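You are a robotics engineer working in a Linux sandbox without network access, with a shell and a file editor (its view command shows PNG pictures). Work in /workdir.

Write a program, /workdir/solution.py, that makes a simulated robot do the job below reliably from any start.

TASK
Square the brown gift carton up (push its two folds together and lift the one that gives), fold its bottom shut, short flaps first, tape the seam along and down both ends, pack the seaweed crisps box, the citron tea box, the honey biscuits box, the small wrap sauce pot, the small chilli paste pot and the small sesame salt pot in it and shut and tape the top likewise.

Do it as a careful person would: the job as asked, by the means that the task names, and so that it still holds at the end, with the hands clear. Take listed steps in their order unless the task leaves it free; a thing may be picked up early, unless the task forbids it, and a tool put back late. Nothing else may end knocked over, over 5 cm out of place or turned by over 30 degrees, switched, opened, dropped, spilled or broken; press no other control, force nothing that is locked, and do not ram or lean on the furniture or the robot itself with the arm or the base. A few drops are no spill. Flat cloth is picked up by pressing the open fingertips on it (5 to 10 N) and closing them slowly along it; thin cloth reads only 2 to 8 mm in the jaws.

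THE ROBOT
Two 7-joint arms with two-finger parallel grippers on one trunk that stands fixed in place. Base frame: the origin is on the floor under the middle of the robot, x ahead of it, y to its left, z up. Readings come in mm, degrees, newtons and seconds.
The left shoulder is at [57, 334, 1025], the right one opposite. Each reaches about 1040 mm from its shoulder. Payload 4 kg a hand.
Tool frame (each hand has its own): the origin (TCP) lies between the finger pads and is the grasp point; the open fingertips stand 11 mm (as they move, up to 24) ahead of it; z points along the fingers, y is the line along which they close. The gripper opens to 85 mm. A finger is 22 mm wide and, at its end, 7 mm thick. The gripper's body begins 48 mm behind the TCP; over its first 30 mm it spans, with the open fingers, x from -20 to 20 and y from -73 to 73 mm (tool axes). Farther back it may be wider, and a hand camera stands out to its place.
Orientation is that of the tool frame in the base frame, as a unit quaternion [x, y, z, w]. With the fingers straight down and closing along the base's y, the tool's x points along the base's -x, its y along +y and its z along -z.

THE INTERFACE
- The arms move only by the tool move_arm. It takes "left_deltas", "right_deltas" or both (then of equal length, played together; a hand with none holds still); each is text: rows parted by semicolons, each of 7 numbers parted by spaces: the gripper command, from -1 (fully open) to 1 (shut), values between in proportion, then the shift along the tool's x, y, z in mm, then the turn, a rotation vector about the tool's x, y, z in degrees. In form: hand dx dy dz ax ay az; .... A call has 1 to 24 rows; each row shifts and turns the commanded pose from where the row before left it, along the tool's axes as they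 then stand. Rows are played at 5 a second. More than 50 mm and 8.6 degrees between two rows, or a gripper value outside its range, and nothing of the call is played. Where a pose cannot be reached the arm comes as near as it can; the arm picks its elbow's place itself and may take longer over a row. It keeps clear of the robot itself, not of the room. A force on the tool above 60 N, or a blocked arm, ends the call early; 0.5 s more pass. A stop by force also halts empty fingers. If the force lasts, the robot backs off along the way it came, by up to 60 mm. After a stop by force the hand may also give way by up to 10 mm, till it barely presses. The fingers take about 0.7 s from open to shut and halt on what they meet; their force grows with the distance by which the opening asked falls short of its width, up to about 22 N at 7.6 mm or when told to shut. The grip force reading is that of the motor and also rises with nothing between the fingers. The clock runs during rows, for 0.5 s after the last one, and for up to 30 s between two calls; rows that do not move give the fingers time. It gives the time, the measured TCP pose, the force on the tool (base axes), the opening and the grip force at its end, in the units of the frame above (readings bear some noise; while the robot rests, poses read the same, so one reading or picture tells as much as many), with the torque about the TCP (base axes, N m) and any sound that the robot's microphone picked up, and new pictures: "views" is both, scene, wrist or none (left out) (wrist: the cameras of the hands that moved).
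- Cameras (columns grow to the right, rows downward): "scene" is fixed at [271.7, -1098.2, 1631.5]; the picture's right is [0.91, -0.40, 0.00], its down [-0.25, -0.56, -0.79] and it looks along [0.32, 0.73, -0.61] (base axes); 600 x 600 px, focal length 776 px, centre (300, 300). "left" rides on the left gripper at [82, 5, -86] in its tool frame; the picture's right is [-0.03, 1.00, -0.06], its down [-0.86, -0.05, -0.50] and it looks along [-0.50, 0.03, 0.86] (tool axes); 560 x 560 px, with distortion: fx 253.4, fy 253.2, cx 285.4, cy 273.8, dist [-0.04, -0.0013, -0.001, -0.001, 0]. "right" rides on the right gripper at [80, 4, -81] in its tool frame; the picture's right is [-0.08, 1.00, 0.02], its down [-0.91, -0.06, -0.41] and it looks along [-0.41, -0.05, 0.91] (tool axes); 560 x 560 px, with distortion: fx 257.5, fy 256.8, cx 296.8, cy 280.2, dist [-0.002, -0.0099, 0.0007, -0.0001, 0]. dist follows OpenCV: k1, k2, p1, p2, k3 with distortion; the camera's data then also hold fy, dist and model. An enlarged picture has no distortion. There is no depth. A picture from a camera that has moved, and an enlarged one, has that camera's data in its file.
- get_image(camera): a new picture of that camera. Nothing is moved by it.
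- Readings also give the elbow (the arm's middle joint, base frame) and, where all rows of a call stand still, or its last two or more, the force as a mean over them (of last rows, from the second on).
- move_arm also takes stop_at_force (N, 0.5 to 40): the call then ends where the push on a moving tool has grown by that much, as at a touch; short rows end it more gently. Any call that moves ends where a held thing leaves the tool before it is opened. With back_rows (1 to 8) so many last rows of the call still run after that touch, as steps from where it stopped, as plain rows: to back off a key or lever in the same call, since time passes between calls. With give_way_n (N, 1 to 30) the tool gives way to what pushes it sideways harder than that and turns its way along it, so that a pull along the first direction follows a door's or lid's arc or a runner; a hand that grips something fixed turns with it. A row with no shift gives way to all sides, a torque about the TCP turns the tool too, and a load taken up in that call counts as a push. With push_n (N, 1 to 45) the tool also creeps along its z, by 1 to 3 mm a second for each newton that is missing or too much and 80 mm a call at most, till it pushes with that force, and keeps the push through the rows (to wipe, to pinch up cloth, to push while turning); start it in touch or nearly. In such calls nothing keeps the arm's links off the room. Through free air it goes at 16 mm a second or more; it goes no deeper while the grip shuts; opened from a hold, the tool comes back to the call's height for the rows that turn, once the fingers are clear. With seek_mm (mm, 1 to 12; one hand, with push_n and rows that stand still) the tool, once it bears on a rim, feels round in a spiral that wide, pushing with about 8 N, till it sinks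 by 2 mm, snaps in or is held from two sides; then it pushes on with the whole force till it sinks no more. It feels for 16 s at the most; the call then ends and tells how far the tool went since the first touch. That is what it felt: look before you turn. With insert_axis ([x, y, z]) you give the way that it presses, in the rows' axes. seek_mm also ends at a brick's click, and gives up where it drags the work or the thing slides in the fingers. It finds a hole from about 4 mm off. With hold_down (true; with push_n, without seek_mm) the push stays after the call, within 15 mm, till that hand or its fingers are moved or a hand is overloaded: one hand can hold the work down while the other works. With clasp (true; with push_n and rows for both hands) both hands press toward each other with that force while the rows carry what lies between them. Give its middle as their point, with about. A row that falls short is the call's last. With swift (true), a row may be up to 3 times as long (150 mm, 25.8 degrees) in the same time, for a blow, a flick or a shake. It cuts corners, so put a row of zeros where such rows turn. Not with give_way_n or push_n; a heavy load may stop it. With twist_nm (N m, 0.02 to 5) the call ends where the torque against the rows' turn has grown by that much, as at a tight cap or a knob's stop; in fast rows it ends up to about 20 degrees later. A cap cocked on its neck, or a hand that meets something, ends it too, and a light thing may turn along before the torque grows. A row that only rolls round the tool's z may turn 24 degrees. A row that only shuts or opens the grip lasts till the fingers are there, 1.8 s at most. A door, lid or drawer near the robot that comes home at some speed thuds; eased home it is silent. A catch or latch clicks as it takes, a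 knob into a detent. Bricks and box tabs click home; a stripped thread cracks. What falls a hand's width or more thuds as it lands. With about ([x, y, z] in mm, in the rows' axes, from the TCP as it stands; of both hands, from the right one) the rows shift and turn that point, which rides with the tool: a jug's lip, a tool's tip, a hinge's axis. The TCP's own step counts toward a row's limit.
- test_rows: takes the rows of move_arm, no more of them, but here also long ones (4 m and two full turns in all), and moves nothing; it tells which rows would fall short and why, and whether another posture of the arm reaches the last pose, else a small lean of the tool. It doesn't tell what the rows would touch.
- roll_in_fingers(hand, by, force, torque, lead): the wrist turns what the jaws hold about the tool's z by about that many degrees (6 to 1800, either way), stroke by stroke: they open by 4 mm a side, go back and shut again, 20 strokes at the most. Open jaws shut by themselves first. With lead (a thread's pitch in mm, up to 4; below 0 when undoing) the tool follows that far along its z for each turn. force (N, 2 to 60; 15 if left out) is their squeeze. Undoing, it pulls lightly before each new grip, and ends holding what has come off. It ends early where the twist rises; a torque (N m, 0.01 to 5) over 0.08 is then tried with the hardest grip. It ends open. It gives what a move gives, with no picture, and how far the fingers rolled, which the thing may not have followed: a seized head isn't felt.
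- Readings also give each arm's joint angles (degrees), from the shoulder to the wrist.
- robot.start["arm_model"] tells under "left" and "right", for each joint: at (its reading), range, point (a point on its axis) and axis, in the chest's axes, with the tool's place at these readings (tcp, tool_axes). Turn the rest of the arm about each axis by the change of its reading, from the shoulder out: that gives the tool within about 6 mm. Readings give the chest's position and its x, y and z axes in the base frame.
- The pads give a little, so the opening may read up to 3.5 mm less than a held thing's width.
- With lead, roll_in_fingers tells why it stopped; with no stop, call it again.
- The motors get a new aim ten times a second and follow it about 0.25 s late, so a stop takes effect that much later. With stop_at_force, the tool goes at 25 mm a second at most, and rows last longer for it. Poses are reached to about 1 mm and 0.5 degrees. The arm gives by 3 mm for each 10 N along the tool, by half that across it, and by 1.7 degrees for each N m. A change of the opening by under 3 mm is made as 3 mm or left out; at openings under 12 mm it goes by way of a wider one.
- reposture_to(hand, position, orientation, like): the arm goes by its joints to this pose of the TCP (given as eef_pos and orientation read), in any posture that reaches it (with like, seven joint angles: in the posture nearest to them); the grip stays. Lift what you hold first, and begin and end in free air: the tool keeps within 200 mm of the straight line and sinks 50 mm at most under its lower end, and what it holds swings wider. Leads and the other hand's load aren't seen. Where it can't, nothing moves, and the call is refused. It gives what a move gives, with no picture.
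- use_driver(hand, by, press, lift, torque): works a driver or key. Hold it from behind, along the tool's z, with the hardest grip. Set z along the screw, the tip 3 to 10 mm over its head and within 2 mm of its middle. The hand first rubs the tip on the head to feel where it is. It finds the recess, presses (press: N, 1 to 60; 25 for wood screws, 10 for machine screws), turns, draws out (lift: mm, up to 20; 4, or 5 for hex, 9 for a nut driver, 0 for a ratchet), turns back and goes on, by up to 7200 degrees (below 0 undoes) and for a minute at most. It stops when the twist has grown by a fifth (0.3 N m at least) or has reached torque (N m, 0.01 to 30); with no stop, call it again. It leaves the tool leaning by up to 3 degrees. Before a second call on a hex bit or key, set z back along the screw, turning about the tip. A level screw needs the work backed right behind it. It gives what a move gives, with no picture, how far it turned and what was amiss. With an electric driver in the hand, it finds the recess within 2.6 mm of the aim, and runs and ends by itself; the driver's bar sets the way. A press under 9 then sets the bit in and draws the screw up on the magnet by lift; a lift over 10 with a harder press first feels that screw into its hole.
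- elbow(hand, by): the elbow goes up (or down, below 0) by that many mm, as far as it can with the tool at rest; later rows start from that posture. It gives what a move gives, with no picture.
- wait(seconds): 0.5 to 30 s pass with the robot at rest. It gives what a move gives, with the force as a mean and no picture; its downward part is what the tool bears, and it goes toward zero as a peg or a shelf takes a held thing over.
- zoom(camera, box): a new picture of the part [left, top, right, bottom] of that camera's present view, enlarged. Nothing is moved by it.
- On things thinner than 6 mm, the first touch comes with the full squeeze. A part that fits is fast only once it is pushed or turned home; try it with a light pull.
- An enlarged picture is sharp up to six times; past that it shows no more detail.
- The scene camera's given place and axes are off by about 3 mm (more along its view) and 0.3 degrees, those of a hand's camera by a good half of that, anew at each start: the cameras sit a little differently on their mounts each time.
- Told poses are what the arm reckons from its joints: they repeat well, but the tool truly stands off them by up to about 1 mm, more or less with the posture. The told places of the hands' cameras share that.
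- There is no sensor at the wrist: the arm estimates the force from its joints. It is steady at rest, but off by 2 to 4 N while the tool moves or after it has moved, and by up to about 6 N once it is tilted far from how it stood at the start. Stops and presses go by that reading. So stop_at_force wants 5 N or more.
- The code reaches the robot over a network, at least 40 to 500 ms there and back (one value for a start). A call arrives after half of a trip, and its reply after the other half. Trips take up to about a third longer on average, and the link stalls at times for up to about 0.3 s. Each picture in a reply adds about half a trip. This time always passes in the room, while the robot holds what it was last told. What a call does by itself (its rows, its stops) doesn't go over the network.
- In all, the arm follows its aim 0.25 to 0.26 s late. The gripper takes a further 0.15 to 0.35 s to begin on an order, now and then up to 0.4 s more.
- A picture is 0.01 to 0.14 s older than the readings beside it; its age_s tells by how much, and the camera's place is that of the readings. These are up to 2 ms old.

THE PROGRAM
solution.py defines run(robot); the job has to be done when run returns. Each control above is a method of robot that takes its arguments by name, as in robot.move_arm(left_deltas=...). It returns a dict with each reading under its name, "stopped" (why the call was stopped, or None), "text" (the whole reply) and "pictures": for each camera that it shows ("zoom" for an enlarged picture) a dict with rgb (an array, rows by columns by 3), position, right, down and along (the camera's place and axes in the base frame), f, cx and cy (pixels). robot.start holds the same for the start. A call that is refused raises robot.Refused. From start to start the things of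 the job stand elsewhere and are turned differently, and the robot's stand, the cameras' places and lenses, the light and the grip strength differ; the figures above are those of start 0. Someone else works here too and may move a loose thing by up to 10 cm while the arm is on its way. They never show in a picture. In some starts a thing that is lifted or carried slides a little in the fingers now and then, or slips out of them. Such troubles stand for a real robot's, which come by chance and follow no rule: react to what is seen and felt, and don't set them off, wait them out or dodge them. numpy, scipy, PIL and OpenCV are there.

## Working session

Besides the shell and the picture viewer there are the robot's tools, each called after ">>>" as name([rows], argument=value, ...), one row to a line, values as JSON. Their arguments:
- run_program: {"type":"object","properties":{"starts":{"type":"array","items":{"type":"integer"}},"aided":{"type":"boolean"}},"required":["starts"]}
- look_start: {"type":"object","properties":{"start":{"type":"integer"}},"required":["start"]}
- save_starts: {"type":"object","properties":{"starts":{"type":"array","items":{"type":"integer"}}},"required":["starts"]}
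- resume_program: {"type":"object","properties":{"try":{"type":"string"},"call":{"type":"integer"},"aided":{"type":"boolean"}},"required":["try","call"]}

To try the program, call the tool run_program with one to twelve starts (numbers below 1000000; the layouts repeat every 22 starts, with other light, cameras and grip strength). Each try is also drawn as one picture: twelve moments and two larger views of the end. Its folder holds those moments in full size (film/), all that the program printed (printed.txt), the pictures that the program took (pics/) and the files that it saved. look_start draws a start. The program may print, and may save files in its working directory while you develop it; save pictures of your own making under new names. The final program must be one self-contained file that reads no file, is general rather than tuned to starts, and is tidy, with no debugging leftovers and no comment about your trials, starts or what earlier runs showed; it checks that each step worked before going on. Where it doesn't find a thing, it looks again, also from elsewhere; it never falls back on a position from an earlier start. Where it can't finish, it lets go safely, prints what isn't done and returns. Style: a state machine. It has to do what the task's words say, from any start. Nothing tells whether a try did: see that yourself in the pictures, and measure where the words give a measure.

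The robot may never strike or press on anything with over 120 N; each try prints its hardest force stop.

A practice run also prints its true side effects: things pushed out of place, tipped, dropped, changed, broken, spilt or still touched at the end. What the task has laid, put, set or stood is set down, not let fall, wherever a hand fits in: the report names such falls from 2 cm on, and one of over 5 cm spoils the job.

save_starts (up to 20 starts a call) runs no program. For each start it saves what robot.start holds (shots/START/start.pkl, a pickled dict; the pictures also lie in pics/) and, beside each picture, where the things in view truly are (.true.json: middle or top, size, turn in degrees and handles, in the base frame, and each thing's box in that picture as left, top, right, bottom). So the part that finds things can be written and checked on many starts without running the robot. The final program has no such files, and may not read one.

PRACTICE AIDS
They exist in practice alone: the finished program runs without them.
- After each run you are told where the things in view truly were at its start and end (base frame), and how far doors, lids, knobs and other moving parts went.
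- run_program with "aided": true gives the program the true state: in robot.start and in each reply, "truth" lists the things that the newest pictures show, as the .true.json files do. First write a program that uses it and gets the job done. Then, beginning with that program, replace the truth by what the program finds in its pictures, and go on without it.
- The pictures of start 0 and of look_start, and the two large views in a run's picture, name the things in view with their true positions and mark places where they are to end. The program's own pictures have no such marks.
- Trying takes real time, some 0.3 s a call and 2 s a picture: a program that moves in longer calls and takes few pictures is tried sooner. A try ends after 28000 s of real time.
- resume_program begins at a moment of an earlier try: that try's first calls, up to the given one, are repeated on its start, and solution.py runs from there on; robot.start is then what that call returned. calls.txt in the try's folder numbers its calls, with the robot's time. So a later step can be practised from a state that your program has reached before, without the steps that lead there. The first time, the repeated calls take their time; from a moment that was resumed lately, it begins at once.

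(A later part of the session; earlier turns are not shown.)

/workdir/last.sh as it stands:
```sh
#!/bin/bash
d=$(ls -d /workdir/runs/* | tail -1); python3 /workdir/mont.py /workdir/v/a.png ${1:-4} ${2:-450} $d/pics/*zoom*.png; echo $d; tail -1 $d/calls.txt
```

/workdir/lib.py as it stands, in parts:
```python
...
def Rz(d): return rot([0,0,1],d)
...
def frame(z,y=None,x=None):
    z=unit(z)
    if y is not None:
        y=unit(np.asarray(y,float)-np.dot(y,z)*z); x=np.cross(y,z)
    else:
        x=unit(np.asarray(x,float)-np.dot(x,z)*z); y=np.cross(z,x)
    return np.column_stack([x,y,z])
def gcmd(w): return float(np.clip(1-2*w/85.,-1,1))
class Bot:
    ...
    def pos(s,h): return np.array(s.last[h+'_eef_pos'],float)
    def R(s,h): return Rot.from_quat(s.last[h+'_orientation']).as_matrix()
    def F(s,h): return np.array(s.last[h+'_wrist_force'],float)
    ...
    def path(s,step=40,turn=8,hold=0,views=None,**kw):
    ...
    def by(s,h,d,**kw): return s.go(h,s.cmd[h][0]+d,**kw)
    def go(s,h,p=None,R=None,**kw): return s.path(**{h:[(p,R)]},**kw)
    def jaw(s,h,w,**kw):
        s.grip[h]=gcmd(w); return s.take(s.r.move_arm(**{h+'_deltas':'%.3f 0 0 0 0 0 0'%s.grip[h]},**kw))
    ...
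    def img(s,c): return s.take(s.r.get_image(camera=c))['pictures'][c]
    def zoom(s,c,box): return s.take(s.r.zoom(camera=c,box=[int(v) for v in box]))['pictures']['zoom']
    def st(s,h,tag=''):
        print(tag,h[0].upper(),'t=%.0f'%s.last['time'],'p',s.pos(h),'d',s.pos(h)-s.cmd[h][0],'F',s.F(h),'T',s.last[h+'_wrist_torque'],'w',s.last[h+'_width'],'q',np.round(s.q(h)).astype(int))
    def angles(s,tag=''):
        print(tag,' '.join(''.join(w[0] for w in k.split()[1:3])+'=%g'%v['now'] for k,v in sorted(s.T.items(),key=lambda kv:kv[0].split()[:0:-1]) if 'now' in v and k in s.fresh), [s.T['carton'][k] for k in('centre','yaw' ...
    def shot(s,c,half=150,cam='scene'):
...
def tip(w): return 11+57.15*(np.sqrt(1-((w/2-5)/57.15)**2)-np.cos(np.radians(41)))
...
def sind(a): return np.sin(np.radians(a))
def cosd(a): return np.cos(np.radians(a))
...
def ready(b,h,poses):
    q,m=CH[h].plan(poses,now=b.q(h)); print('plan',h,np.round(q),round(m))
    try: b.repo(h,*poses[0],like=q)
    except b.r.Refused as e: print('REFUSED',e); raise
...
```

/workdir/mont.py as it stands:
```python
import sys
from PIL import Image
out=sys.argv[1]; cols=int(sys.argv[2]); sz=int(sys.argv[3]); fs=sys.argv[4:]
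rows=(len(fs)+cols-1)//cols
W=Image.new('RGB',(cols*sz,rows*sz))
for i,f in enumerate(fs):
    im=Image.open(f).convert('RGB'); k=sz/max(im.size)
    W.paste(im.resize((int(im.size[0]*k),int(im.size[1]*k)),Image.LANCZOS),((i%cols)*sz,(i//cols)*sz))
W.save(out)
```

View /workdir/v/a.png

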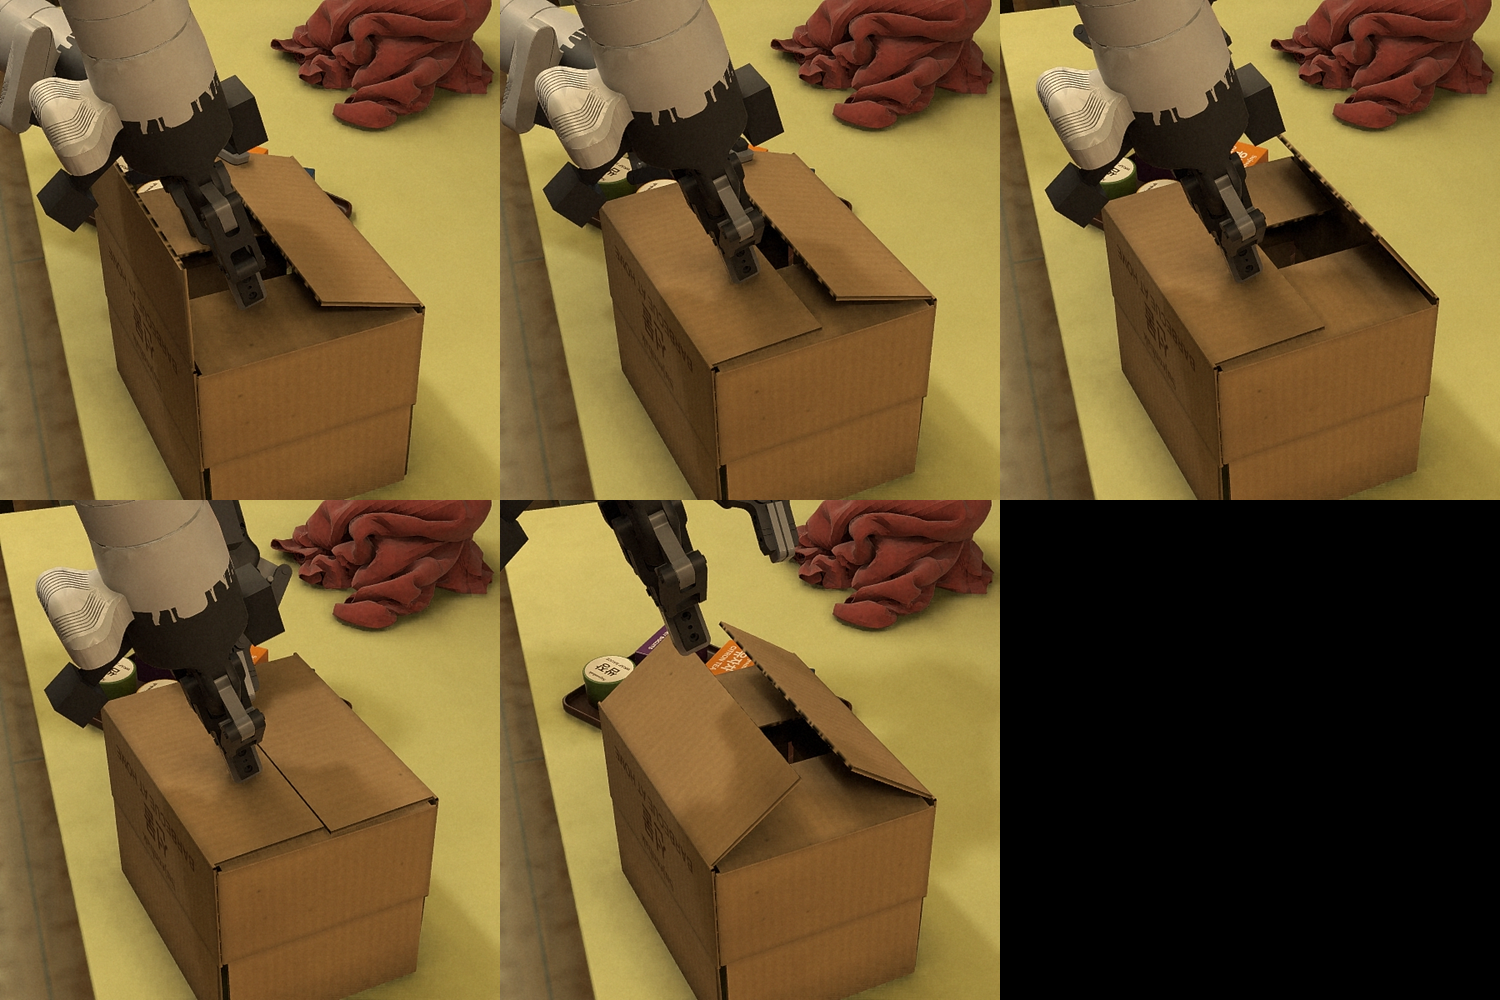

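```bash
cd /workdir
cat runs/013_start1/solution.py; cat > solution.py <<'E'
import sys; sys.path.insert(0,'/workdir')
from lib import *
def run(robot):
    b=Bot(robot)
    m=np.array([668.5,-25,857.]); u=Rz(-72)@[1,0,0]; w=np.cross(Z,u)
    b.grip={'left':1.,'right':1.}
    b.path(left=[(b.pos('left')+50*Z,None)],right=[(b.pos('right')+50*Z,None),(b.pos('right')+50*Z+250*u,None)])
    G=Rz(7); g=np.array([778,-404,760.])
    pt=np.array([-55,-16.5,3]); Rt=frame([sind(45),0,-cosd(45)],x=Z)
    P=g+G@pt; R=G@Rt
    b.jaw('right',60); ready(b,'right',[(P+120*Z,R),(P,R)]); b.go('right',P,R,step=15); b.jaw('right',0); b.by('right',250*Z,step=20); b.st('right')
    RL=frame(u*sind(35)-Z*cosd(35),x=-u)
    H=m+(45.3+1.75)*Z-70*u-RL@[11,0,tip(50)]
    b.jaw('left',50); ready(b,'left',[(H+90*Z,RL),(H,RL)]); b.go('left',H-10*Z,RL,step=8,views='scene'); b.angles('held'); b.st('left'); b.shot(m+50*Z,180)
E
```

```text
import sys; sys.path.insert(0,'/workdir')
from lib import *
def run(robot):
    b=Bot(robot)
    C=b.T['carton']; zt=C['foot_top_z'][0]; c=np.array(C['centre']); c[2]=zt
    u=Rz(C['yaw'])@[1,0,0]; v=np.cross(Z,u)
    G=b.T['red tape gun']; g=np.array(G['centre']); Rg=Rz(G['yaw'])
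    be=45; Rt=frame([sind(be),0,-cosd(be)],x=[0,0,1]); pt=np.array([-55,-16.5,3])
    p0=g+Rg@pt; R0=Rg@Rt
    roller=np.array([141.5,-50.5,0])
    def gun(P,t,lean):
        gx=-Z*cosd(lean)-t*sind(lean); gy=-t*cosd(lean)+Z*sind(lean); Q=np.column_stack([gx,gy,np.cross(gx,gy)])
        return P+Q@(pt-roller),Q@Rt
    t=unit(-v-.6*u); A=c+200*u+70*v+(12.5+12)*Z
    ready(b,'right',[(p0+120*Z,R0),(p0,R0),(p0+200*Z,R0),gun(A+80*Z,t,30),gun(A,t,30),gun(A+t*150,t,30),gun(A+t*150,t,-40)])
    b.jaw('right',50); b.go('right',p0,R0,step=20); b.jaw('right',0,views='wrist'); b.st('right')
    b.by('right',200*Z,step=15,views='wrist',hold=3); b.st('right'); print(b.T['red tape gun'])
    b.path(right=[gun(A+80*Z,t,30)],turn=5,step=25,views='both',hold=3); b.st('right'); print(b.T['red tape gun'])
    b.shot(A+150*Z,200)
    b.grip['left']=gcmd(85); RL=frame(-Z+.5*u+.3*v,x=u+.6*v); L=c+20*u+90*v
    ready(b,'left',[(L+150*Z,RL),(L,RL)]); b.go('left',L+(12+5-10)*Z-RL[:,2]*11,step=15); b.st('left')
    b.path(right=[gun(A+15*Z,t,30)],step=15); b.shot(A+20*Z,60)
    for k in (8,4,0,-4,-8):
        b.path(right=[gun(A+k*Z,t,30)],hold=3); b.st('right',k)
    b.shot(A+20*Z,60)
    for k in (10,20,40,80,130):
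        r=b.path(right=[gun(A-6*Z+t*k,t,30)],step=5,hold=3); b.st('right',k); print([l for l in r['text'].split('\n') if 'sound' in l or 'heard' in l])
    b.shot(A+t*70+20*Z,120); b.img('right')
    b.path(right=[gun(A+30*Z+t*150,t,30)],step=5,hold=3); b.st('right','up'); b.shot(A+t*120+20*Z,80); b.img('right')
```

>>> resume_program(try="019_start5", call=121, aided=true)

```text
start 5: the program ran to its end; ended at 419 s after 10 calls; force stops 0; side effects: gift carton back bottom is still touched; gift carton front bottom is still touched; gift gun is still touched; picture: runs/020_start5/film.png
truly, at the start (base frame, mm): brown gift carton middle [667.0, -29.0, 733.0], turned -75.0 degrees; seaweed crisps box middle [733.0, 252.0, 753.0], turned -114.0 degrees; brown gift carton inside top [629.0, -39.0, 814.0], turned -75.0 degrees; citron tea box middle [689.0, 304.0, 753.0], turned -125.0 degrees; honey biscuits box middle [629.0, 355.0, 753.0], turned -125.0 degrees; small wrap sauce pot middle [563.0, 309.0, 753.0], turned 130.0 degrees; small chilli paste pot middle [667.0, 198.0, 753.0], turned 165.0 degrees; small sesame salt pot middle [613.0, 255.0, 753.0], turned 48.0 degrees; brown gift carton left bottom flap middle [581.0, -26.0, 739.0], turned to 0.0 degrees (shut 90.0, open 0.0); brown gift carton front bottom flap middle [584.0, -51.0, 733.0], turned to 0.0 degrees (shut 90.0, open 0.0); brown gift carton left wall middle [661.0, -5.0, 739.0], turned to 2.0 degrees (shut 90.0, open 0.0); brown gift carton back bottom flap middle [625.0, -206.0, 742.0], turned to 0.0 degrees (shut 90.0, open 0.0); goods tray middle [657.0, 274.0, 737.0], turned -137.0 degrees; brown gift carton right bottom flap middle [635.0, -229.0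, 736.0], turned to -0.0 degrees (shut 90.0, open 0.0); brown gift carton back wall middle [708.0, -184.0, 742.0], turned to 178.0 degrees (shut 90.0, open 0.0); brown gift carton left top flap middle [741.0, 16.0, 739.0], turned to 0.0 degrees (shut 90.0, open 0.0)
truly, at the end (base frame, mm): brown gift carton middle [590.0, -46.0, 857.0], turned -72.0 degrees; brown gift carton inside top [668.0, -22.0, 897.0], turned -72.0 degrees; citron tea box middle [689.0, 304.0, 753.0], turned -125.0 degrees; honey biscuits box middle [629.0, 355.0, 753.0], turned -125.0 degrees; small wrap sauce pot middle [563.0, 309.0, 753.0], turned 130.0 degrees; small sesame salt pot middle [613.0, 255.0, 753.0], turned 48.0 degrees; brown gift carton left bottom flap middle [647.0, 38.0, 899.0], turned to 90.0 degrees (shut 90.0, open 0.0); brown gift carton left wall middle [637.0, 77.0, 857.0], turned to 87.8 degrees (shut 90.0, open 0.0); red tape gun middle [778.0, -404.0, 1009.0], turned 7.0 degrees; brown gift carton front bottom flap middle [629.0, -34.0, 903.0], turned to 90.3 degrees (shut 90.0, open 0.0); brown gift carton back bottom flap middle [709.0, -15.0, 903.0], turned to 90.3 degrees (shut 90.0, open 0.0); brown gift carton back wall middle [748.0, -3.0, 857.0], turned to 92.2 degrees (shut 90.0, open 0.0); brown gift carton right bottom flap middle [690.0, -87.0, 899.0], turned to 90.0 degrees (shut 90.0, open 0.0); brown gift carton left top flap middle [637.0, 77.0, 775.0], turned to 0.0 degrees (shut 90.0, open 0.0); brown gift carton front top flap middle [590.0, -46.0, 771.0], turned to 0.6 degrees (shut 90.0, open 0.0); brown gift carton back top flap middle [747.0, -3.0, 771.0], turned to 1.3 degrees (shut 90.0, open 0.0)
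truly, parts that move: brown gift carton left bottom flap turns from 90 (shut) to 0 (open) degrees: 0 at the start, 0 to 93.8 on the way, 90 at the end; brown gift carton front bottom flap turns from 90 (shut) to 0 (open) degrees: 0 at the start, -0.7 to 90.3 on the way, 90.3 at the end; brown gift carton left wall turns from 90 (shut) to 0 (open) degrees: 2 at the start, 2 to 87.8 on the way, 87.8 at the end; brown gift carton back bottom flap turns from 90 (shut) to 0 (open) degrees: 0 at the start, -0.9 to 90.3 on the way, 90.3 at the end; brown gift carton right bottom flap turns from 90 (shut) to 0 (open) degrees: -0 at the start, -0 to 94 on the way, 90 at the end; brown gift carton back wall turns from 90 (shut) to 0 (open) degrees: 178 at the start, 92.2 to 178 on the way, 92.2 at the end; brown gift carton left top flap turns from 90 (shut) to 0 (open) degrees: 0 at the start, 0 to 0 on the way, 0 at the end; brown gift carton right wall turns from 90 (shut) to 0 (open) degrees: 87.6 at the start, 87.6 to 87.8 on the way, 87.8 at the end
plan right [  3.  42.  29. 102.  76. -33. -69.] 26
 R t=412 p [ 724.9 -427.4 1013.2] d [-0.5 -0.3  0.2] F [ 1.5  0.6 -4.1] T [-0.01, 0.48, -0.1] w 21.9 q [   6   30   33   94  110  -34 -104]
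plan left [ 14.  35.   4.  72. 142. -59.  77.] 29
held bb=90.3 fb=90.3 lb=90 rb=90 bt=1.3 lt=0 bw=92.2 lw=87.8 rw=87.8 [[590.0, -46.0, 857.0], -72.0, 90]
 L t=418 p [647.5  44.3 927.1] d [ 1.6 -0.4  9.2] F [-2.8  1.3 13.2] T [-0.11, -0.21, 0.19] w 51.6 q [ 13  41   1  81 136 -48  87]
```

```bash
cd /workdir; ./last.sh 3 500
```

```text
/workdir/runs/020_start5
131 418.6 s zoom
```

```bash
cd /workdir; cat > solution.py <<'E'
import sys; sys.path.insert(0,'/workdir')
from lib import *
def run(robot):
    b=Bot(robot)
    m=np.array([669,-24.5,857.]); u=Rz(-72.5)@[1,0,0]; w=np.cross(Z,u)
    b.grip={'left':gcmd(50),'right':1.}; b.cmd['left']=(b.pos('left')-[1.6,-.4,9.2],b.R('left'))
    pt=np.array([-55,-16.5,3]); Rt=frame([sind(45),0,-cosd(45)],x=Z); roller=np.array([141.5,-50.5,0])
    t=-u
    def gun(P,lean):
        gx=-Z*cosd(lean)-t*sind(lean); gy=-t*cosd(lean)+Z*sind(lean); Q=np.column_stack([gx,gy,np.cross(gx,gy)])
        return P+Q@(pt-roller),Q@Rt
    E=m+108.65*u+47*Z
    def say(r,tag):
        b.st('right',tag); x=[l for l in r['text'].split('\n') if not l.startswith(('left_','right_','time','chest'))]
        if x: print(x)
    A=E-45*Z+12*u
    L=-15
    ready(b,'right',[gun(A+80*u+100*Z,L),gun(A,L),gun(E+12*Z,L),gun(E+12*Z-100*u,0)])
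    say(b.path(right=[gun(A+30*u,L)],hold=3),'near'); b.shot(A,120)
    for k in (8,3,-2,-7):
        say(b.path(right=[gun(A+k*u,L)],hold=3),k)
    b.shot(A,70)
    say(b.path(right=[gun(A-7*u+35*Z,L)],step=5,hold=3),'up'); b.shot(A,70)
    say(b.path(right=[gun(E+5*(u*cosd(a)+Z*sind(a)),L) for a in range(0,91,15)]+[gun(E+5*Z-20*u,L)],step=5,hold=3),'over'); b.shot(E,90)
    say(b.path(right=[gun(E+5*Z-90*u,L)],step=5,hold=3,views='scene'),'along'); b.shot(E,130); b.angles(); b.zoom('right',[180,0,420,240])
E
```

```text
(no output)
```

>>> resume_program(try="020_start5", call=130, aided=true)

```text
start 5: the program ran to its end; ended at 449 s after 15 calls; force stops 0; side effects: gift carton back bottom is still touched; gift carton front bottom is still touched; gift gun is still touched; picture: runs/021_start5/film.png
truly, at the start (base frame, mm): brown gift carton middle [667.0, -29.0, 733.0], turned -75.0 degrees; seaweed crisps box middle [733.0, 252.0, 753.0], turned -114.0 degrees; brown gift carton inside top [629.0, -39.0, 814.0], turned -75.0 degrees; citron tea box middle [689.0, 304.0, 753.0], turned -125.0 degrees; honey biscuits box middle [629.0, 355.0, 753.0], turned -125.0 degrees; small wrap sauce pot middle [563.0, 309.0, 753.0], turned 130.0 degrees; small chilli paste pot middle [667.0, 198.0, 753.0], turned 165.0 degrees; small sesame salt pot middle [613.0, 255.0, 753.0], turned 48.0 degrees; brown gift carton left bottom flap middle [581.0, -26.0, 739.0], turned to 0.0 degrees (shut 90.0, open 0.0); brown gift carton front bottom flap middle [584.0, -51.0, 733.0], turned to 0.0 degrees (shut 90.0, open 0.0); brown gift carton left wall middle [661.0, -5.0, 739.0], turned to 2.0 degrees (shut 90.0, open 0.0); brown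 gift carton back bottom flap middle [625.0, -206.0, 742.0], turned to 0.0 degrees (shut 90.0, open 0.0); goods tray middle [657.0, 274.0, 737.0], turned -137.0 degrees; brown gift carton right bottom flap middle [635.0, -229.0, 736.0], turned to -0.0 degrees (shut 90.0, open 0.0); brown gift carton back wall middle [708.0, -184.0, 742.0], turned to 178.0 degrees (shut 90.0, open 0.0); brown gift carton left top flap middle [741.0, 16.0, 739.0], turned to 0.0 degrees (shut 90.0, open 0.0)
truly, at the end (base frame, mm): brown gift carton middle [587.0, -43.0, 857.0], turned -72.0 degrees; seaweed crisps box middle [733.0, 252.0, 753.0], turned -114.0 degrees; brown gift carton inside top [665.0, -18.0, 897.0], turned -72.0 degrees; citron tea box middle [689.0, 304.0, 753.0], turned -125.0 degrees; honey biscuits box middle [629.0, 355.0, 753.0], turned -125.0 degrees; small wrap sauce pot middle [563.0, 309.0, 753.0], turned 130.0 degrees; brown gift carton left bottom flap middle [646.0, 47.0, 899.0], turned to 90.0 degrees (shut 90.0, open 0.0); brown gift carton left wall middle [633.0, 85.0, 857.0], turned to 90.9 degrees (shut 90.0, open 0.0); brown gift carton back bottom flap middle [704.0, -3.0, 903.0], turned to 90.3 degrees (shut 90.0, open 0.0); brown gift carton front bottom flap middle [626.0, -31.0, 903.0], turned to 90.3 degrees (shut 90.0, open 0.0); red tape gun middle [716.0, -160.0, 1057.0], turned -85.0 degrees; brown gift carton back wall middle [743.0, 9.0, 857.0], turned to 89.1 degrees (shut 90.0, open 0.0); brown gift carton right bottom flap middle [684.0, -80.0, 899.0], turned to 90.1 degrees (shut 90.0, open 0.0); brown gift carton left top flap middle [633.0, 85.0, 775.0], turned to 0.0 degrees (shut 90.0, open 0.0); brown gift carton right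 wall middle [697.0, -119.0, 857.0], turned to 90.9 degrees (shut 90.0, open 0.0); brown gift carton back top flap middle [743.0, 9.0, 771.0], turned to -0.2 degrees (shut 90.0, open 0.0)
truly, parts that move: brown gift carton left bottom flap turns from 90 (shut) to 0 (open) degrees: 0 at the start, 0 to 90 on the way, 90 at the end; brown gift carton front bottom flap turns from 90 (shut) to 0 (open) degrees: 0 at the start, 0 to 90.3 on the way, 90.3 at the end; brown gift carton left wall turns from 90 (shut) to 0 (open) degrees: 2 at the start, 2 to 90.9 on the way, 90.9 at the end; brown gift carton back bottom flap turns from 90 (shut) to 0 (open) degrees: 0 at the start, 0 to 90.3 on the way, 90.3 at the end; brown gift carton right bottom flap turns from 90 (shut) to 0 (open) degrees: -0 at the start, -0 to 90.1 on the way, 90.1 at the end; brown gift carton back wall turns from 90 (shut) to 0 (open) degrees: 178 at the start, 89.1 to 178 on the way, 89.1 at the end; brown gift carton left top flap turns from 90 (shut) to 0 (open) degrees: 0 at the start, 0 to 0 on the way, 0 at the end; brown gift carton right wall turns from 90 (shut) to 0 (open) degrees: 87.8 at the start, 87.8 to 90.9 on the way, 90.9 at the end
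plan right [ 15.  31.  44.  72. 115. -64.  51.] 30
near R t=432 p [ 736.4 -249.3 1039.5] d [-0.2 -0.4 -0.5] F [ 1.6  0.5 -5.4] T [0.34, 0.0, 0.08] w 21.9 q [ 19  32  37  88 107 -49  64]
["right joints allow a turn about the tool's z of: [240.0, -150.0]"]
8 R t=434 p [ 730.1 -228.6 1040.7] d [ 0.1 -0.7  0.7] F [-2.1 -0.7 -4.2] T [0.36, -0.29, -0.01] w 21.9 q [ 21  31  37  90 107 -46  63]
["right joints allow a turn about the tool's z of: [240.0, -160.0]"]
3 R t=435 p [ 728.4 -223.7 1040. ] d [-0.1 -0.5 -0. ] F [-1.1 -0.2 -4.1] T [0.3, -0.23, 0.08] w 21.9 q [ 22  31  37  90 107 -46  63]
["right joints allow a turn about the tool's z of: [240.0, -160.0]"]
-2 R t=437 p [ 726.9 -219.4 1040.2] d [-0.1 -1.   0.2] F [ 0. -2. -4.] T [0.22, -0.32, 0.17] w 21.9 q [ 23  31  37  91 108 -45  62]
["right joints allow a turn about the tool's z of: [240.0, -120.0]"]
-7 R t=438 p [ 725.9 -215.9 1040.1] d [ 0.4 -2.3  0.1] F [ 1.3 -3.6 -4.1] T [-0.21, -0.3, 0.05] w 21.9 q [ 24  30  37  91 108 -44  62]
["right joints allow a turn about the tool's z of: [240.0, -120.0]"]
up R t=441 p [ 725.4 -216.2 1074.4] d [-0.1 -2.6 -0.6] F [ 2.  -3.7 -5.9] T [-0.09, -0.2, 0.02] w 21.9 q [ 25  28  39  88 113 -47  55]
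["right joints allow a turn about the tool's z of: [230.0, -160.0]"]
over R t=444 p [ 721.4 -201.4 1097.2] d [  3.4 -11.6   7.2] F [  3.1 -11.1   1.3] T [-0.97, -0.73, 0.0] w 21.9 q [ 30  26  41  87 118 -44  50]
["right joints allow a turn about the tool's z of: [230.0, -130.0]", 'heard: rip']
along R t=448 p [ 705.7 -140.7 1113.5] d [  8.8 -17.7  23.5] F [ 10.8 -14.2  17.2] T [-1.71, -1.47, 0.17] w 33.6 q [ 41  24  44  90 120 -36  45]
["right joints allow a turn about the tool's z of: [220.0, -170.0]"]
 bb=90.3 fb=90.3 lb=90 rb=90.1 bt=-0.2 lt=0 bw=89.1 lw=90.9 rw=90.9 [[587.0, -43.0, 857.0], -72.0, 90]
```

```bash
cd /workdir; ./last.sh 3 500
```

```text
/workdir/runs/021_start5
145 448.6 s zoom
```

View /workdir/v/a.png

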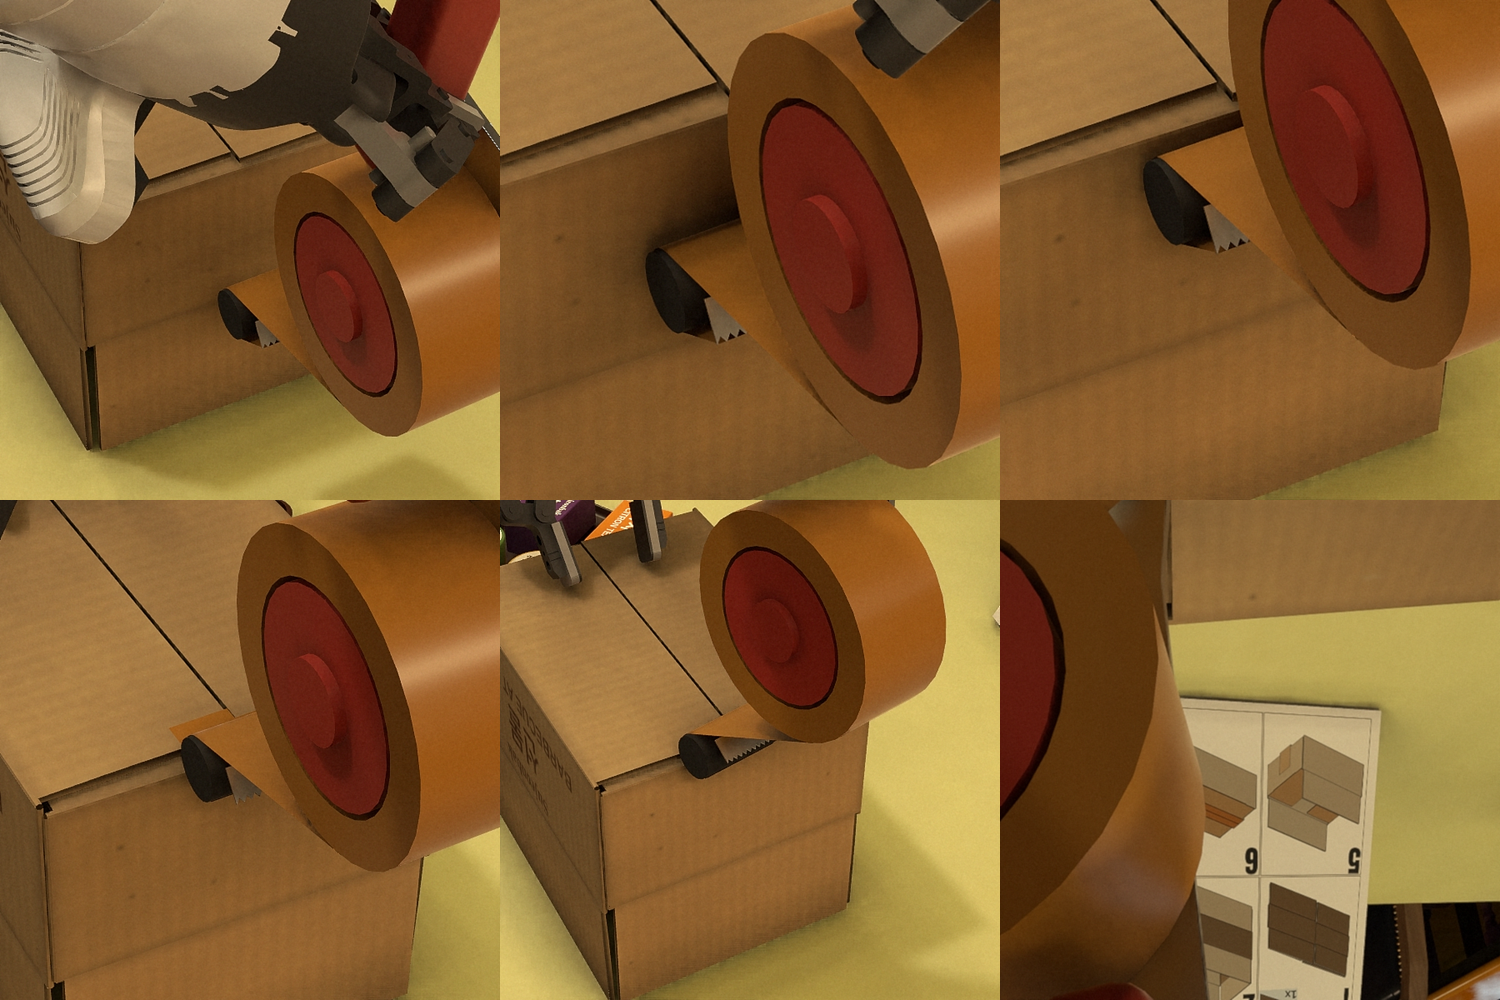

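```bash
cd /workdir; ls runs/021_start5/pics/*zoom*.png; python3 mont.py v/a.png 2 800 $(ls runs/021_start5/pics/*zoom*.png | sed -n '4,5p')
```

```text
runs/021_start5/pics/176_zoom.png
runs/021_start5/pics/181_zoom.png
runs/021_start5/pics/184_zoom.png
runs/021_start5/pics/186_zoom.png
runs/021_start5/pics/188_zoom.png
runs/021_start5/pics/189_zoom.png
```

View /workdir/v/a.png

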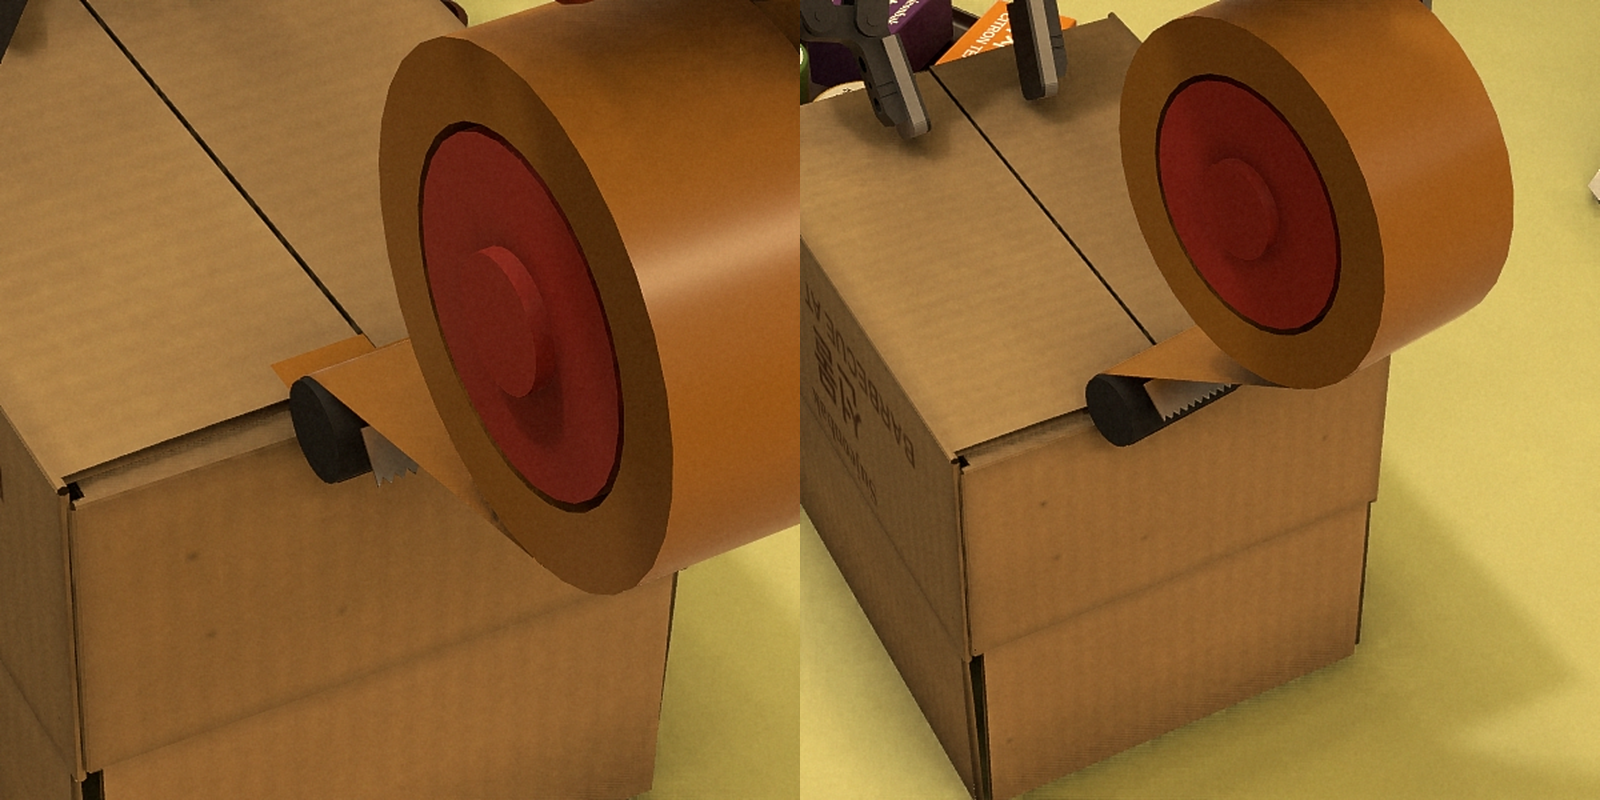

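```bash
cd /workdir; cat > solution.py <<'E'
import sys; sys.path.insert(0,'/workdir')
from lib import *
def run(robot):
    b=Bot(robot)
    m=np.array([669,-24.5,857.]); u=Rz(-72.5)@[1,0,0]; w=np.cross(Z,u)
    b.grip={'left':gcmd(50),'right':1.}; b.cmd['left']=(b.pos('left')-[1.6,-.4,9.2],b.R('left'))
    pt=np.array([-55,-16.5,3]); Rt=frame([sind(45),0,-cosd(45)],x=Z); roller=np.array([141.5,-50.5,0])
    t=-u; M=np.array([u,w,Z]); rt=Rt.T@(roller-pt)
    def gun(P,lean):
        gx=-Z*cosd(lean)-t*sind(lean); gy=-t*cosd(lean)+Z*sind(lean); Q=np.column_stack([gx,gy,np.cross(gx,gy)])
        return P+Q@(pt-roller),Q@Rt
    E=m+108.65*u+47*Z
    def say(r,tag):
        P=b.pos('right')+b.R('right')@rt; C=b.cmd['right'][0]+b.cmd['right'][1]@rt
        print(tag,'roller',M@(P-E),'d',M@(P-C),'F',M@b.F('right'),'T',M@b.last['right_wrist_torque'],b.last['right_width'],[l for l in r['text'].split('\n') if 'heard' in l])
        return 'heard' in r['text']
    A=E-35*Z+12*u+3*w
    L=-55
    b.by('left',-8*Z); b.st('left')
    ready(b,'right',[gun(A+80*u+100*Z,L),gun(A,L),gun(E+12*Z,L),gun(E+12*Z-100*u,0)])
    say(b.path(right=[gun(A+30*u,L)],hold=3),'near'); b.shot(A,120)
    for k in (5,0,-4,-8,-12,-16,-20):
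        if say(b.path(right=[gun(A+k*u,L)],hold=3),k): break
        if k<0 and say(b.path(right=[gun(A+k*u+15*Z,L),gun(A+k*u,L)],hold=3,step=5),' rub'): break
    b.shot(A,70)
    for k in (10,30,60):
        say(b.path(right=[gun(A+k*u,L)],hold=3,step=5),k); b.shot(A+20*u,80)
    say(b.path(right=[gun(A+40*u+70*Z,-10)],hold=3,step=10,turn=4),'up'); b.shot(A+20*u+20*Z,80)
```

```text
bash: warning: here-document at line 97 delimited by end-of-file (wanted `E')
```

>>> resume_program(try="020_start5", call=130, aided=true)

```text
start 5: the program ran to its end; ended at 446 s after 16 calls; force stops 0; side effects: gift carton back bottom is still touched; gift carton front bottom is still touched; gift gun is still touched; picture: runs/022_start5/film.png
truly, at the start (base frame, mm): brown gift carton middle [667.0, -29.0, 733.0], turned -75.0 degrees; seaweed crisps box middle [733.0, 252.0, 753.0], turned -114.0 degrees; brown gift carton inside top [629.0, -39.0, 814.0], turned -75.0 degrees; citron tea box middle [689.0, 304.0, 753.0], turned -125.0 degrees; honey biscuits box middle [629.0, 355.0, 753.0], turned -125.0 degrees; small wrap sauce pot middle [563.0, 309.0, 753.0], turned 130.0 degrees; small chilli paste pot middle [667.0, 198.0, 753.0], turned 165.0 degrees; small sesame salt pot middle [613.0, 255.0, 753.0], turned 48.0 degrees; brown gift carton left bottom flap middle [581.0, -26.0, 739.0], turned to 0.0 degrees (shut 90.0, open 0.0); brown gift carton front bottom flap middle [584.0, -51.0, 733.0], turned to 0.0 degrees (shut 90.0, open 0.0); brown gift carton left wall middle [661.0, -5.0, 739.0], turned to 2.0 degrees (shut 90.0, open 0.0); brown gift carton back bottom flap middle [625.0, -206.0, 742.0], turned to 0.0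 degrees (shut 90.0, open 0.0); goods tray middle [657.0, 274.0, 737.0], turned -137.0 degrees; brown gift carton right bottom flap middle [635.0, -229.0, 736.0], turned to -0.0 degrees (shut 90.0, open 0.0); brown gift carton back wall middle [708.0, -184.0, 742.0], turned to 178.0 degrees (shut 90.0, open 0.0); brown gift carton left top flap middle [741.0, 16.0, 739.0], turned to 0.0 degrees (shut 90.0, open 0.0)
truly, at the end (base frame, mm): brown gift carton middle [592.0, -46.0, 857.0], turned -72.0 degrees; brown gift carton inside top [669.0, -21.0, 897.0], turned -72.0 degrees; citron tea box middle [689.0, 304.0, 753.0], turned -125.0 degrees; honey biscuits box middle [629.0, 355.0, 753.0], turned -125.0 degrees; small wrap sauce pot middle [563.0, 309.0, 753.0], turned 130.0 degrees; small sesame salt pot middle [613.0, 255.0, 753.0], turned 48.0 degrees; brown gift carton left bottom flap middle [649.0, 39.0, 899.0], turned to 90.0 degrees (shut 90.0, open 0.0); brown gift carton left wall middle [638.0, 78.0, 857.0], turned to 87.7 degrees (shut 90.0, open 0.0); brown gift carton front bottom flap middle [630.0, -34.0, 903.0], turned to 90.3 degrees (shut 90.0, open 0.0); red tape gun middle [742.0, -249.0, 1066.0], turned 108.0 degrees; brown gift carton back bottom flap middle [711.0, -15.0, 903.0], turned to 90.3 degrees (shut 90.0, open 0.0); brown gift carton back wall middle [749.0, -2.0, 857.0], turned to 92.3 degrees (shut 90.0, open 0.0); brown gift carton right bottom flap middle [692.0, -87.0, 899.0], turned to 90.0 degrees (shut 90.0, open 0.0); brown gift carton left top flap middle [638.0, 78.0, 775.0], turned to 0.0 degrees (shut 90.0, open 0.0); brown gift carton front top flap middle [591.0, -46.0, 771.0], turned to -0.6 degrees (shut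 90.0, open 0.0); brown gift carton back top flap middle [748.0, -3.0, 771.0], turned to 2.4 degrees (shut 90.0, open 0.0)
truly, parts that move: brown gift carton left bottom flap turns from 90 (shut) to 0 (open) degrees: 0 at the start, 0 to 90 on the way, 90 at the end; brown gift carton front bottom flap turns from 90 (shut) to 0 (open) degrees: 0 at the start, 0 to 90.3 on the way, 90.3 at the end; brown gift carton left wall turns from 90 (shut) to 0 (open) degrees: 2 at the start, 2 to 87.8 on the way, 87.7 at the end; brown gift carton back bottom flap turns from 90 (shut) to 0 (open) degrees: 0 at the start, 0 to 90.3 on the way, 90.3 at the end; brown gift carton right bottom flap turns from 90 (shut) to 0 (open) degrees: -0 at the start, -0 to 90 on the way, 90 at the end; brown gift carton back wall turns from 90 (shut) to 0 (open) degrees: 178 at the start, 92.2 to 178 on the way, 92.3 at the end; brown gift carton left top flap turns from 90 (shut) to 0 (open) degrees: 0 at the start, 0 to 0 on the way, 0 at the end; brown gift carton front top flap turns from 90 (shut) to 0 (open) degrees: 0.6 at the start, -0.6 to 0.6 on the way, -0.6 at the end
 L t=419 p [648.   44.3 926.6] d [ 2.2 -0.2 16.9] F [-2.3  0.6 22.4] T [0.0, 0.1, 0.09] w 52.8 q [ 12  41   1  81 136 -47  88]
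plan right [-19.  55.  22.  54.  95. -87.  42.] 26
near roller [ 42.4   1.9 -34.8] d [ 0.4 -1.1  0.2] F [ 0.1  2.2 -3.8] T [0.1 0.1 0.1] 21.9 []
5 roller [ 16.9   1.9 -35. ] d [-0.1 -1.1 -0. ] F [ 0.5  0.8 -5.5] T [0.4 0.2 0.3] 21.9 []
0 roller [ 13.    2.4 -35.7] d [ 1.  -0.6 -0.7] F [ 2.7  0.7 -6.6] T [0.5 0.3 0.4] 21.9 ['heard: rip']
10 roller [ 22.3   2.5 -35.1] d [ 0.3 -0.5 -0.1] F [ 0.4  1.7 -5.8] T [0.2 0.2 0.3] 21.9 []
30 roller [ 42.1   2.6 -35.4] d [ 0.1 -0.4 -0.4] F [ 0.6  0.9 -4.5] T [0.1 0.  0.2] 21.9 []
60 roller [ 72.6   2.  -34.9] d [ 0.6 -1.   0.1] F [ 0.1  1.9 -3.7] T [ 0.1 -0.   0.2] 21.9 []
up roller [53.2  2.8 33.6] d [ 1.2 -0.2 -1.4] F [ 0.8  0.9 -4.4] T [0.1 0.3 0.1] 21.9 []
```

```bash
cd /workdir; ./last.sh 3 500
```

```text
/workdir/runs/022_start5
146 446.2 s zoom
```

View /workdir/v/a.png

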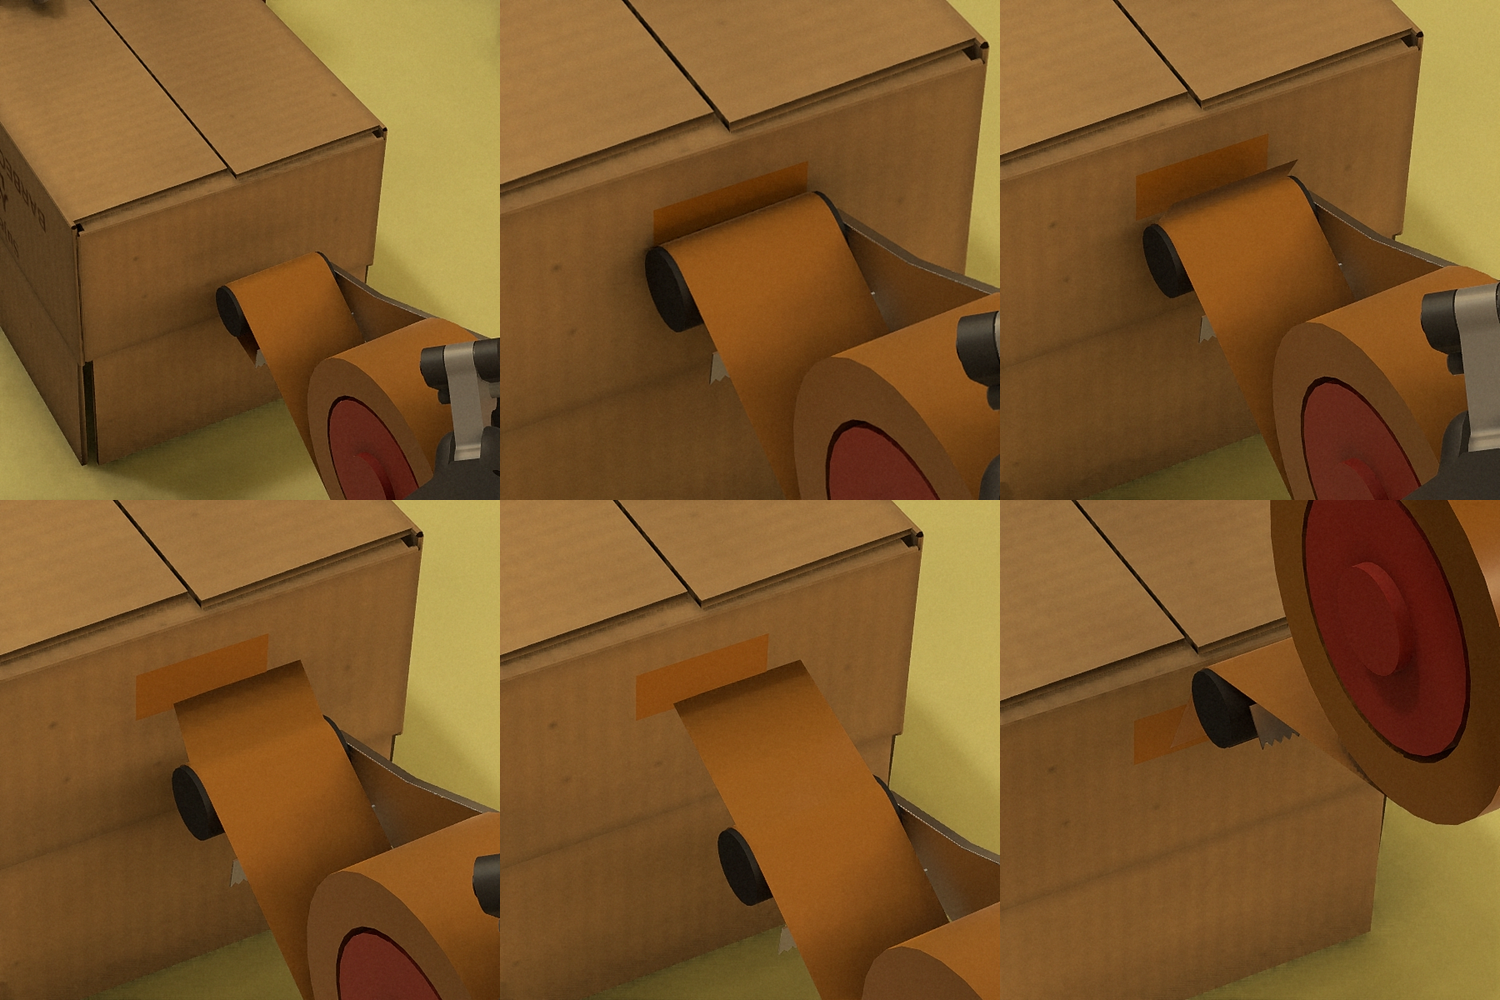

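```bash
cd /workdir
cat > solution.py <<'E'
import sys; sys.path.insert(0,'/workdir')
from lib import *
def run(robot):
    b=Bot(robot)
    m=np.array([669,-24.5,857.]); u=Rz(-72.5)@[1,0,0]; w=np.cross(Z,u)
    b.grip={'left':gcmd(50),'right':1.}; b.cmd['left']=(b.pos('left')-[1.6,-.4,9.2],b.R('left'))
    pt=np.array([-55,-16.5,3]); Rt=frame([sind(45),0,-cosd(45)],x=Z); roller=np.array([141.5,-50.5,0])
    t=-u; M=np.array([u,w,Z]); rt=Rt.T@(roller-pt)
    E=m+47*Z+3*w
    def gun(a,h,lean):
        gx=-Z*cosd(lean)-t*sind(lean); gy=-t*cosd(lean)+Z*sind(lean); Q=np.column_stack([gx,gy,np.cross(gx,gy)])
        return E+a*u+h*Z+Q@(pt-roller),Q@Rt
    def say(r,tag):
        P=b.pos('right')+b.R('right')@rt; C=b.cmd['right'][0]+b.cmd['right'][1]@rt
        print(tag,M@(P-E),'d',M@(P-C),'F',M@b.F('right'),[l for l in r['text'].split('\n') if 'heard' in l])
    def mv(tag,*P): say(b.path(right=[gun(*p) for p in P],step=5,turn=3,hold=2),tag)
    L=-55
    ready(b,'right',[gun(200,60,L),gun(120,-55,L),gun(110,12,-20),gun(0,12,0),gun(-110,12,30),gun(-120,-40,50)])
    b.path(right=[gun(140,-55,L)])
    mv('touch',(118,-55,L)); mv('up',(118,-45,L)); mv('up',(118,-35,L)); mv('up',(118,-25,L)); mv('up',(118,-15,L)); mv('up',(118,-5,L))
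    mv('edge',(116,2,-48),(110,7,-40),(103,10,-30)); b.shot(E+108*u,70)
    mv('top',(90,9,-15)); mv('top',(50,9,0)); mv('top',(0,9,0)); b.shot(E+60*u,110)
    b.by('left',40*Z,step=10,views='scene'); b.angles('left off'); b.shot(E,150)
    b.path(left=[(b.pos('left')+100*Z-100*u,None),([450,650,1150],None)])
    mv('top',(-50,9,10)); mv('top',(-100,9,30)); b.img('scene'); b.angles()
    mv('edge',(-110,7,38),(-116,2,45),(-118,-5,50)); b.shot(E,150); b.angles()
    mv('down',(-118,-15,50)); mv('down',(-117,-30,50)); mv('down',(-116,-45,50)); b.shot(E,150); b.angles()
E
```

```text
(no output)
```

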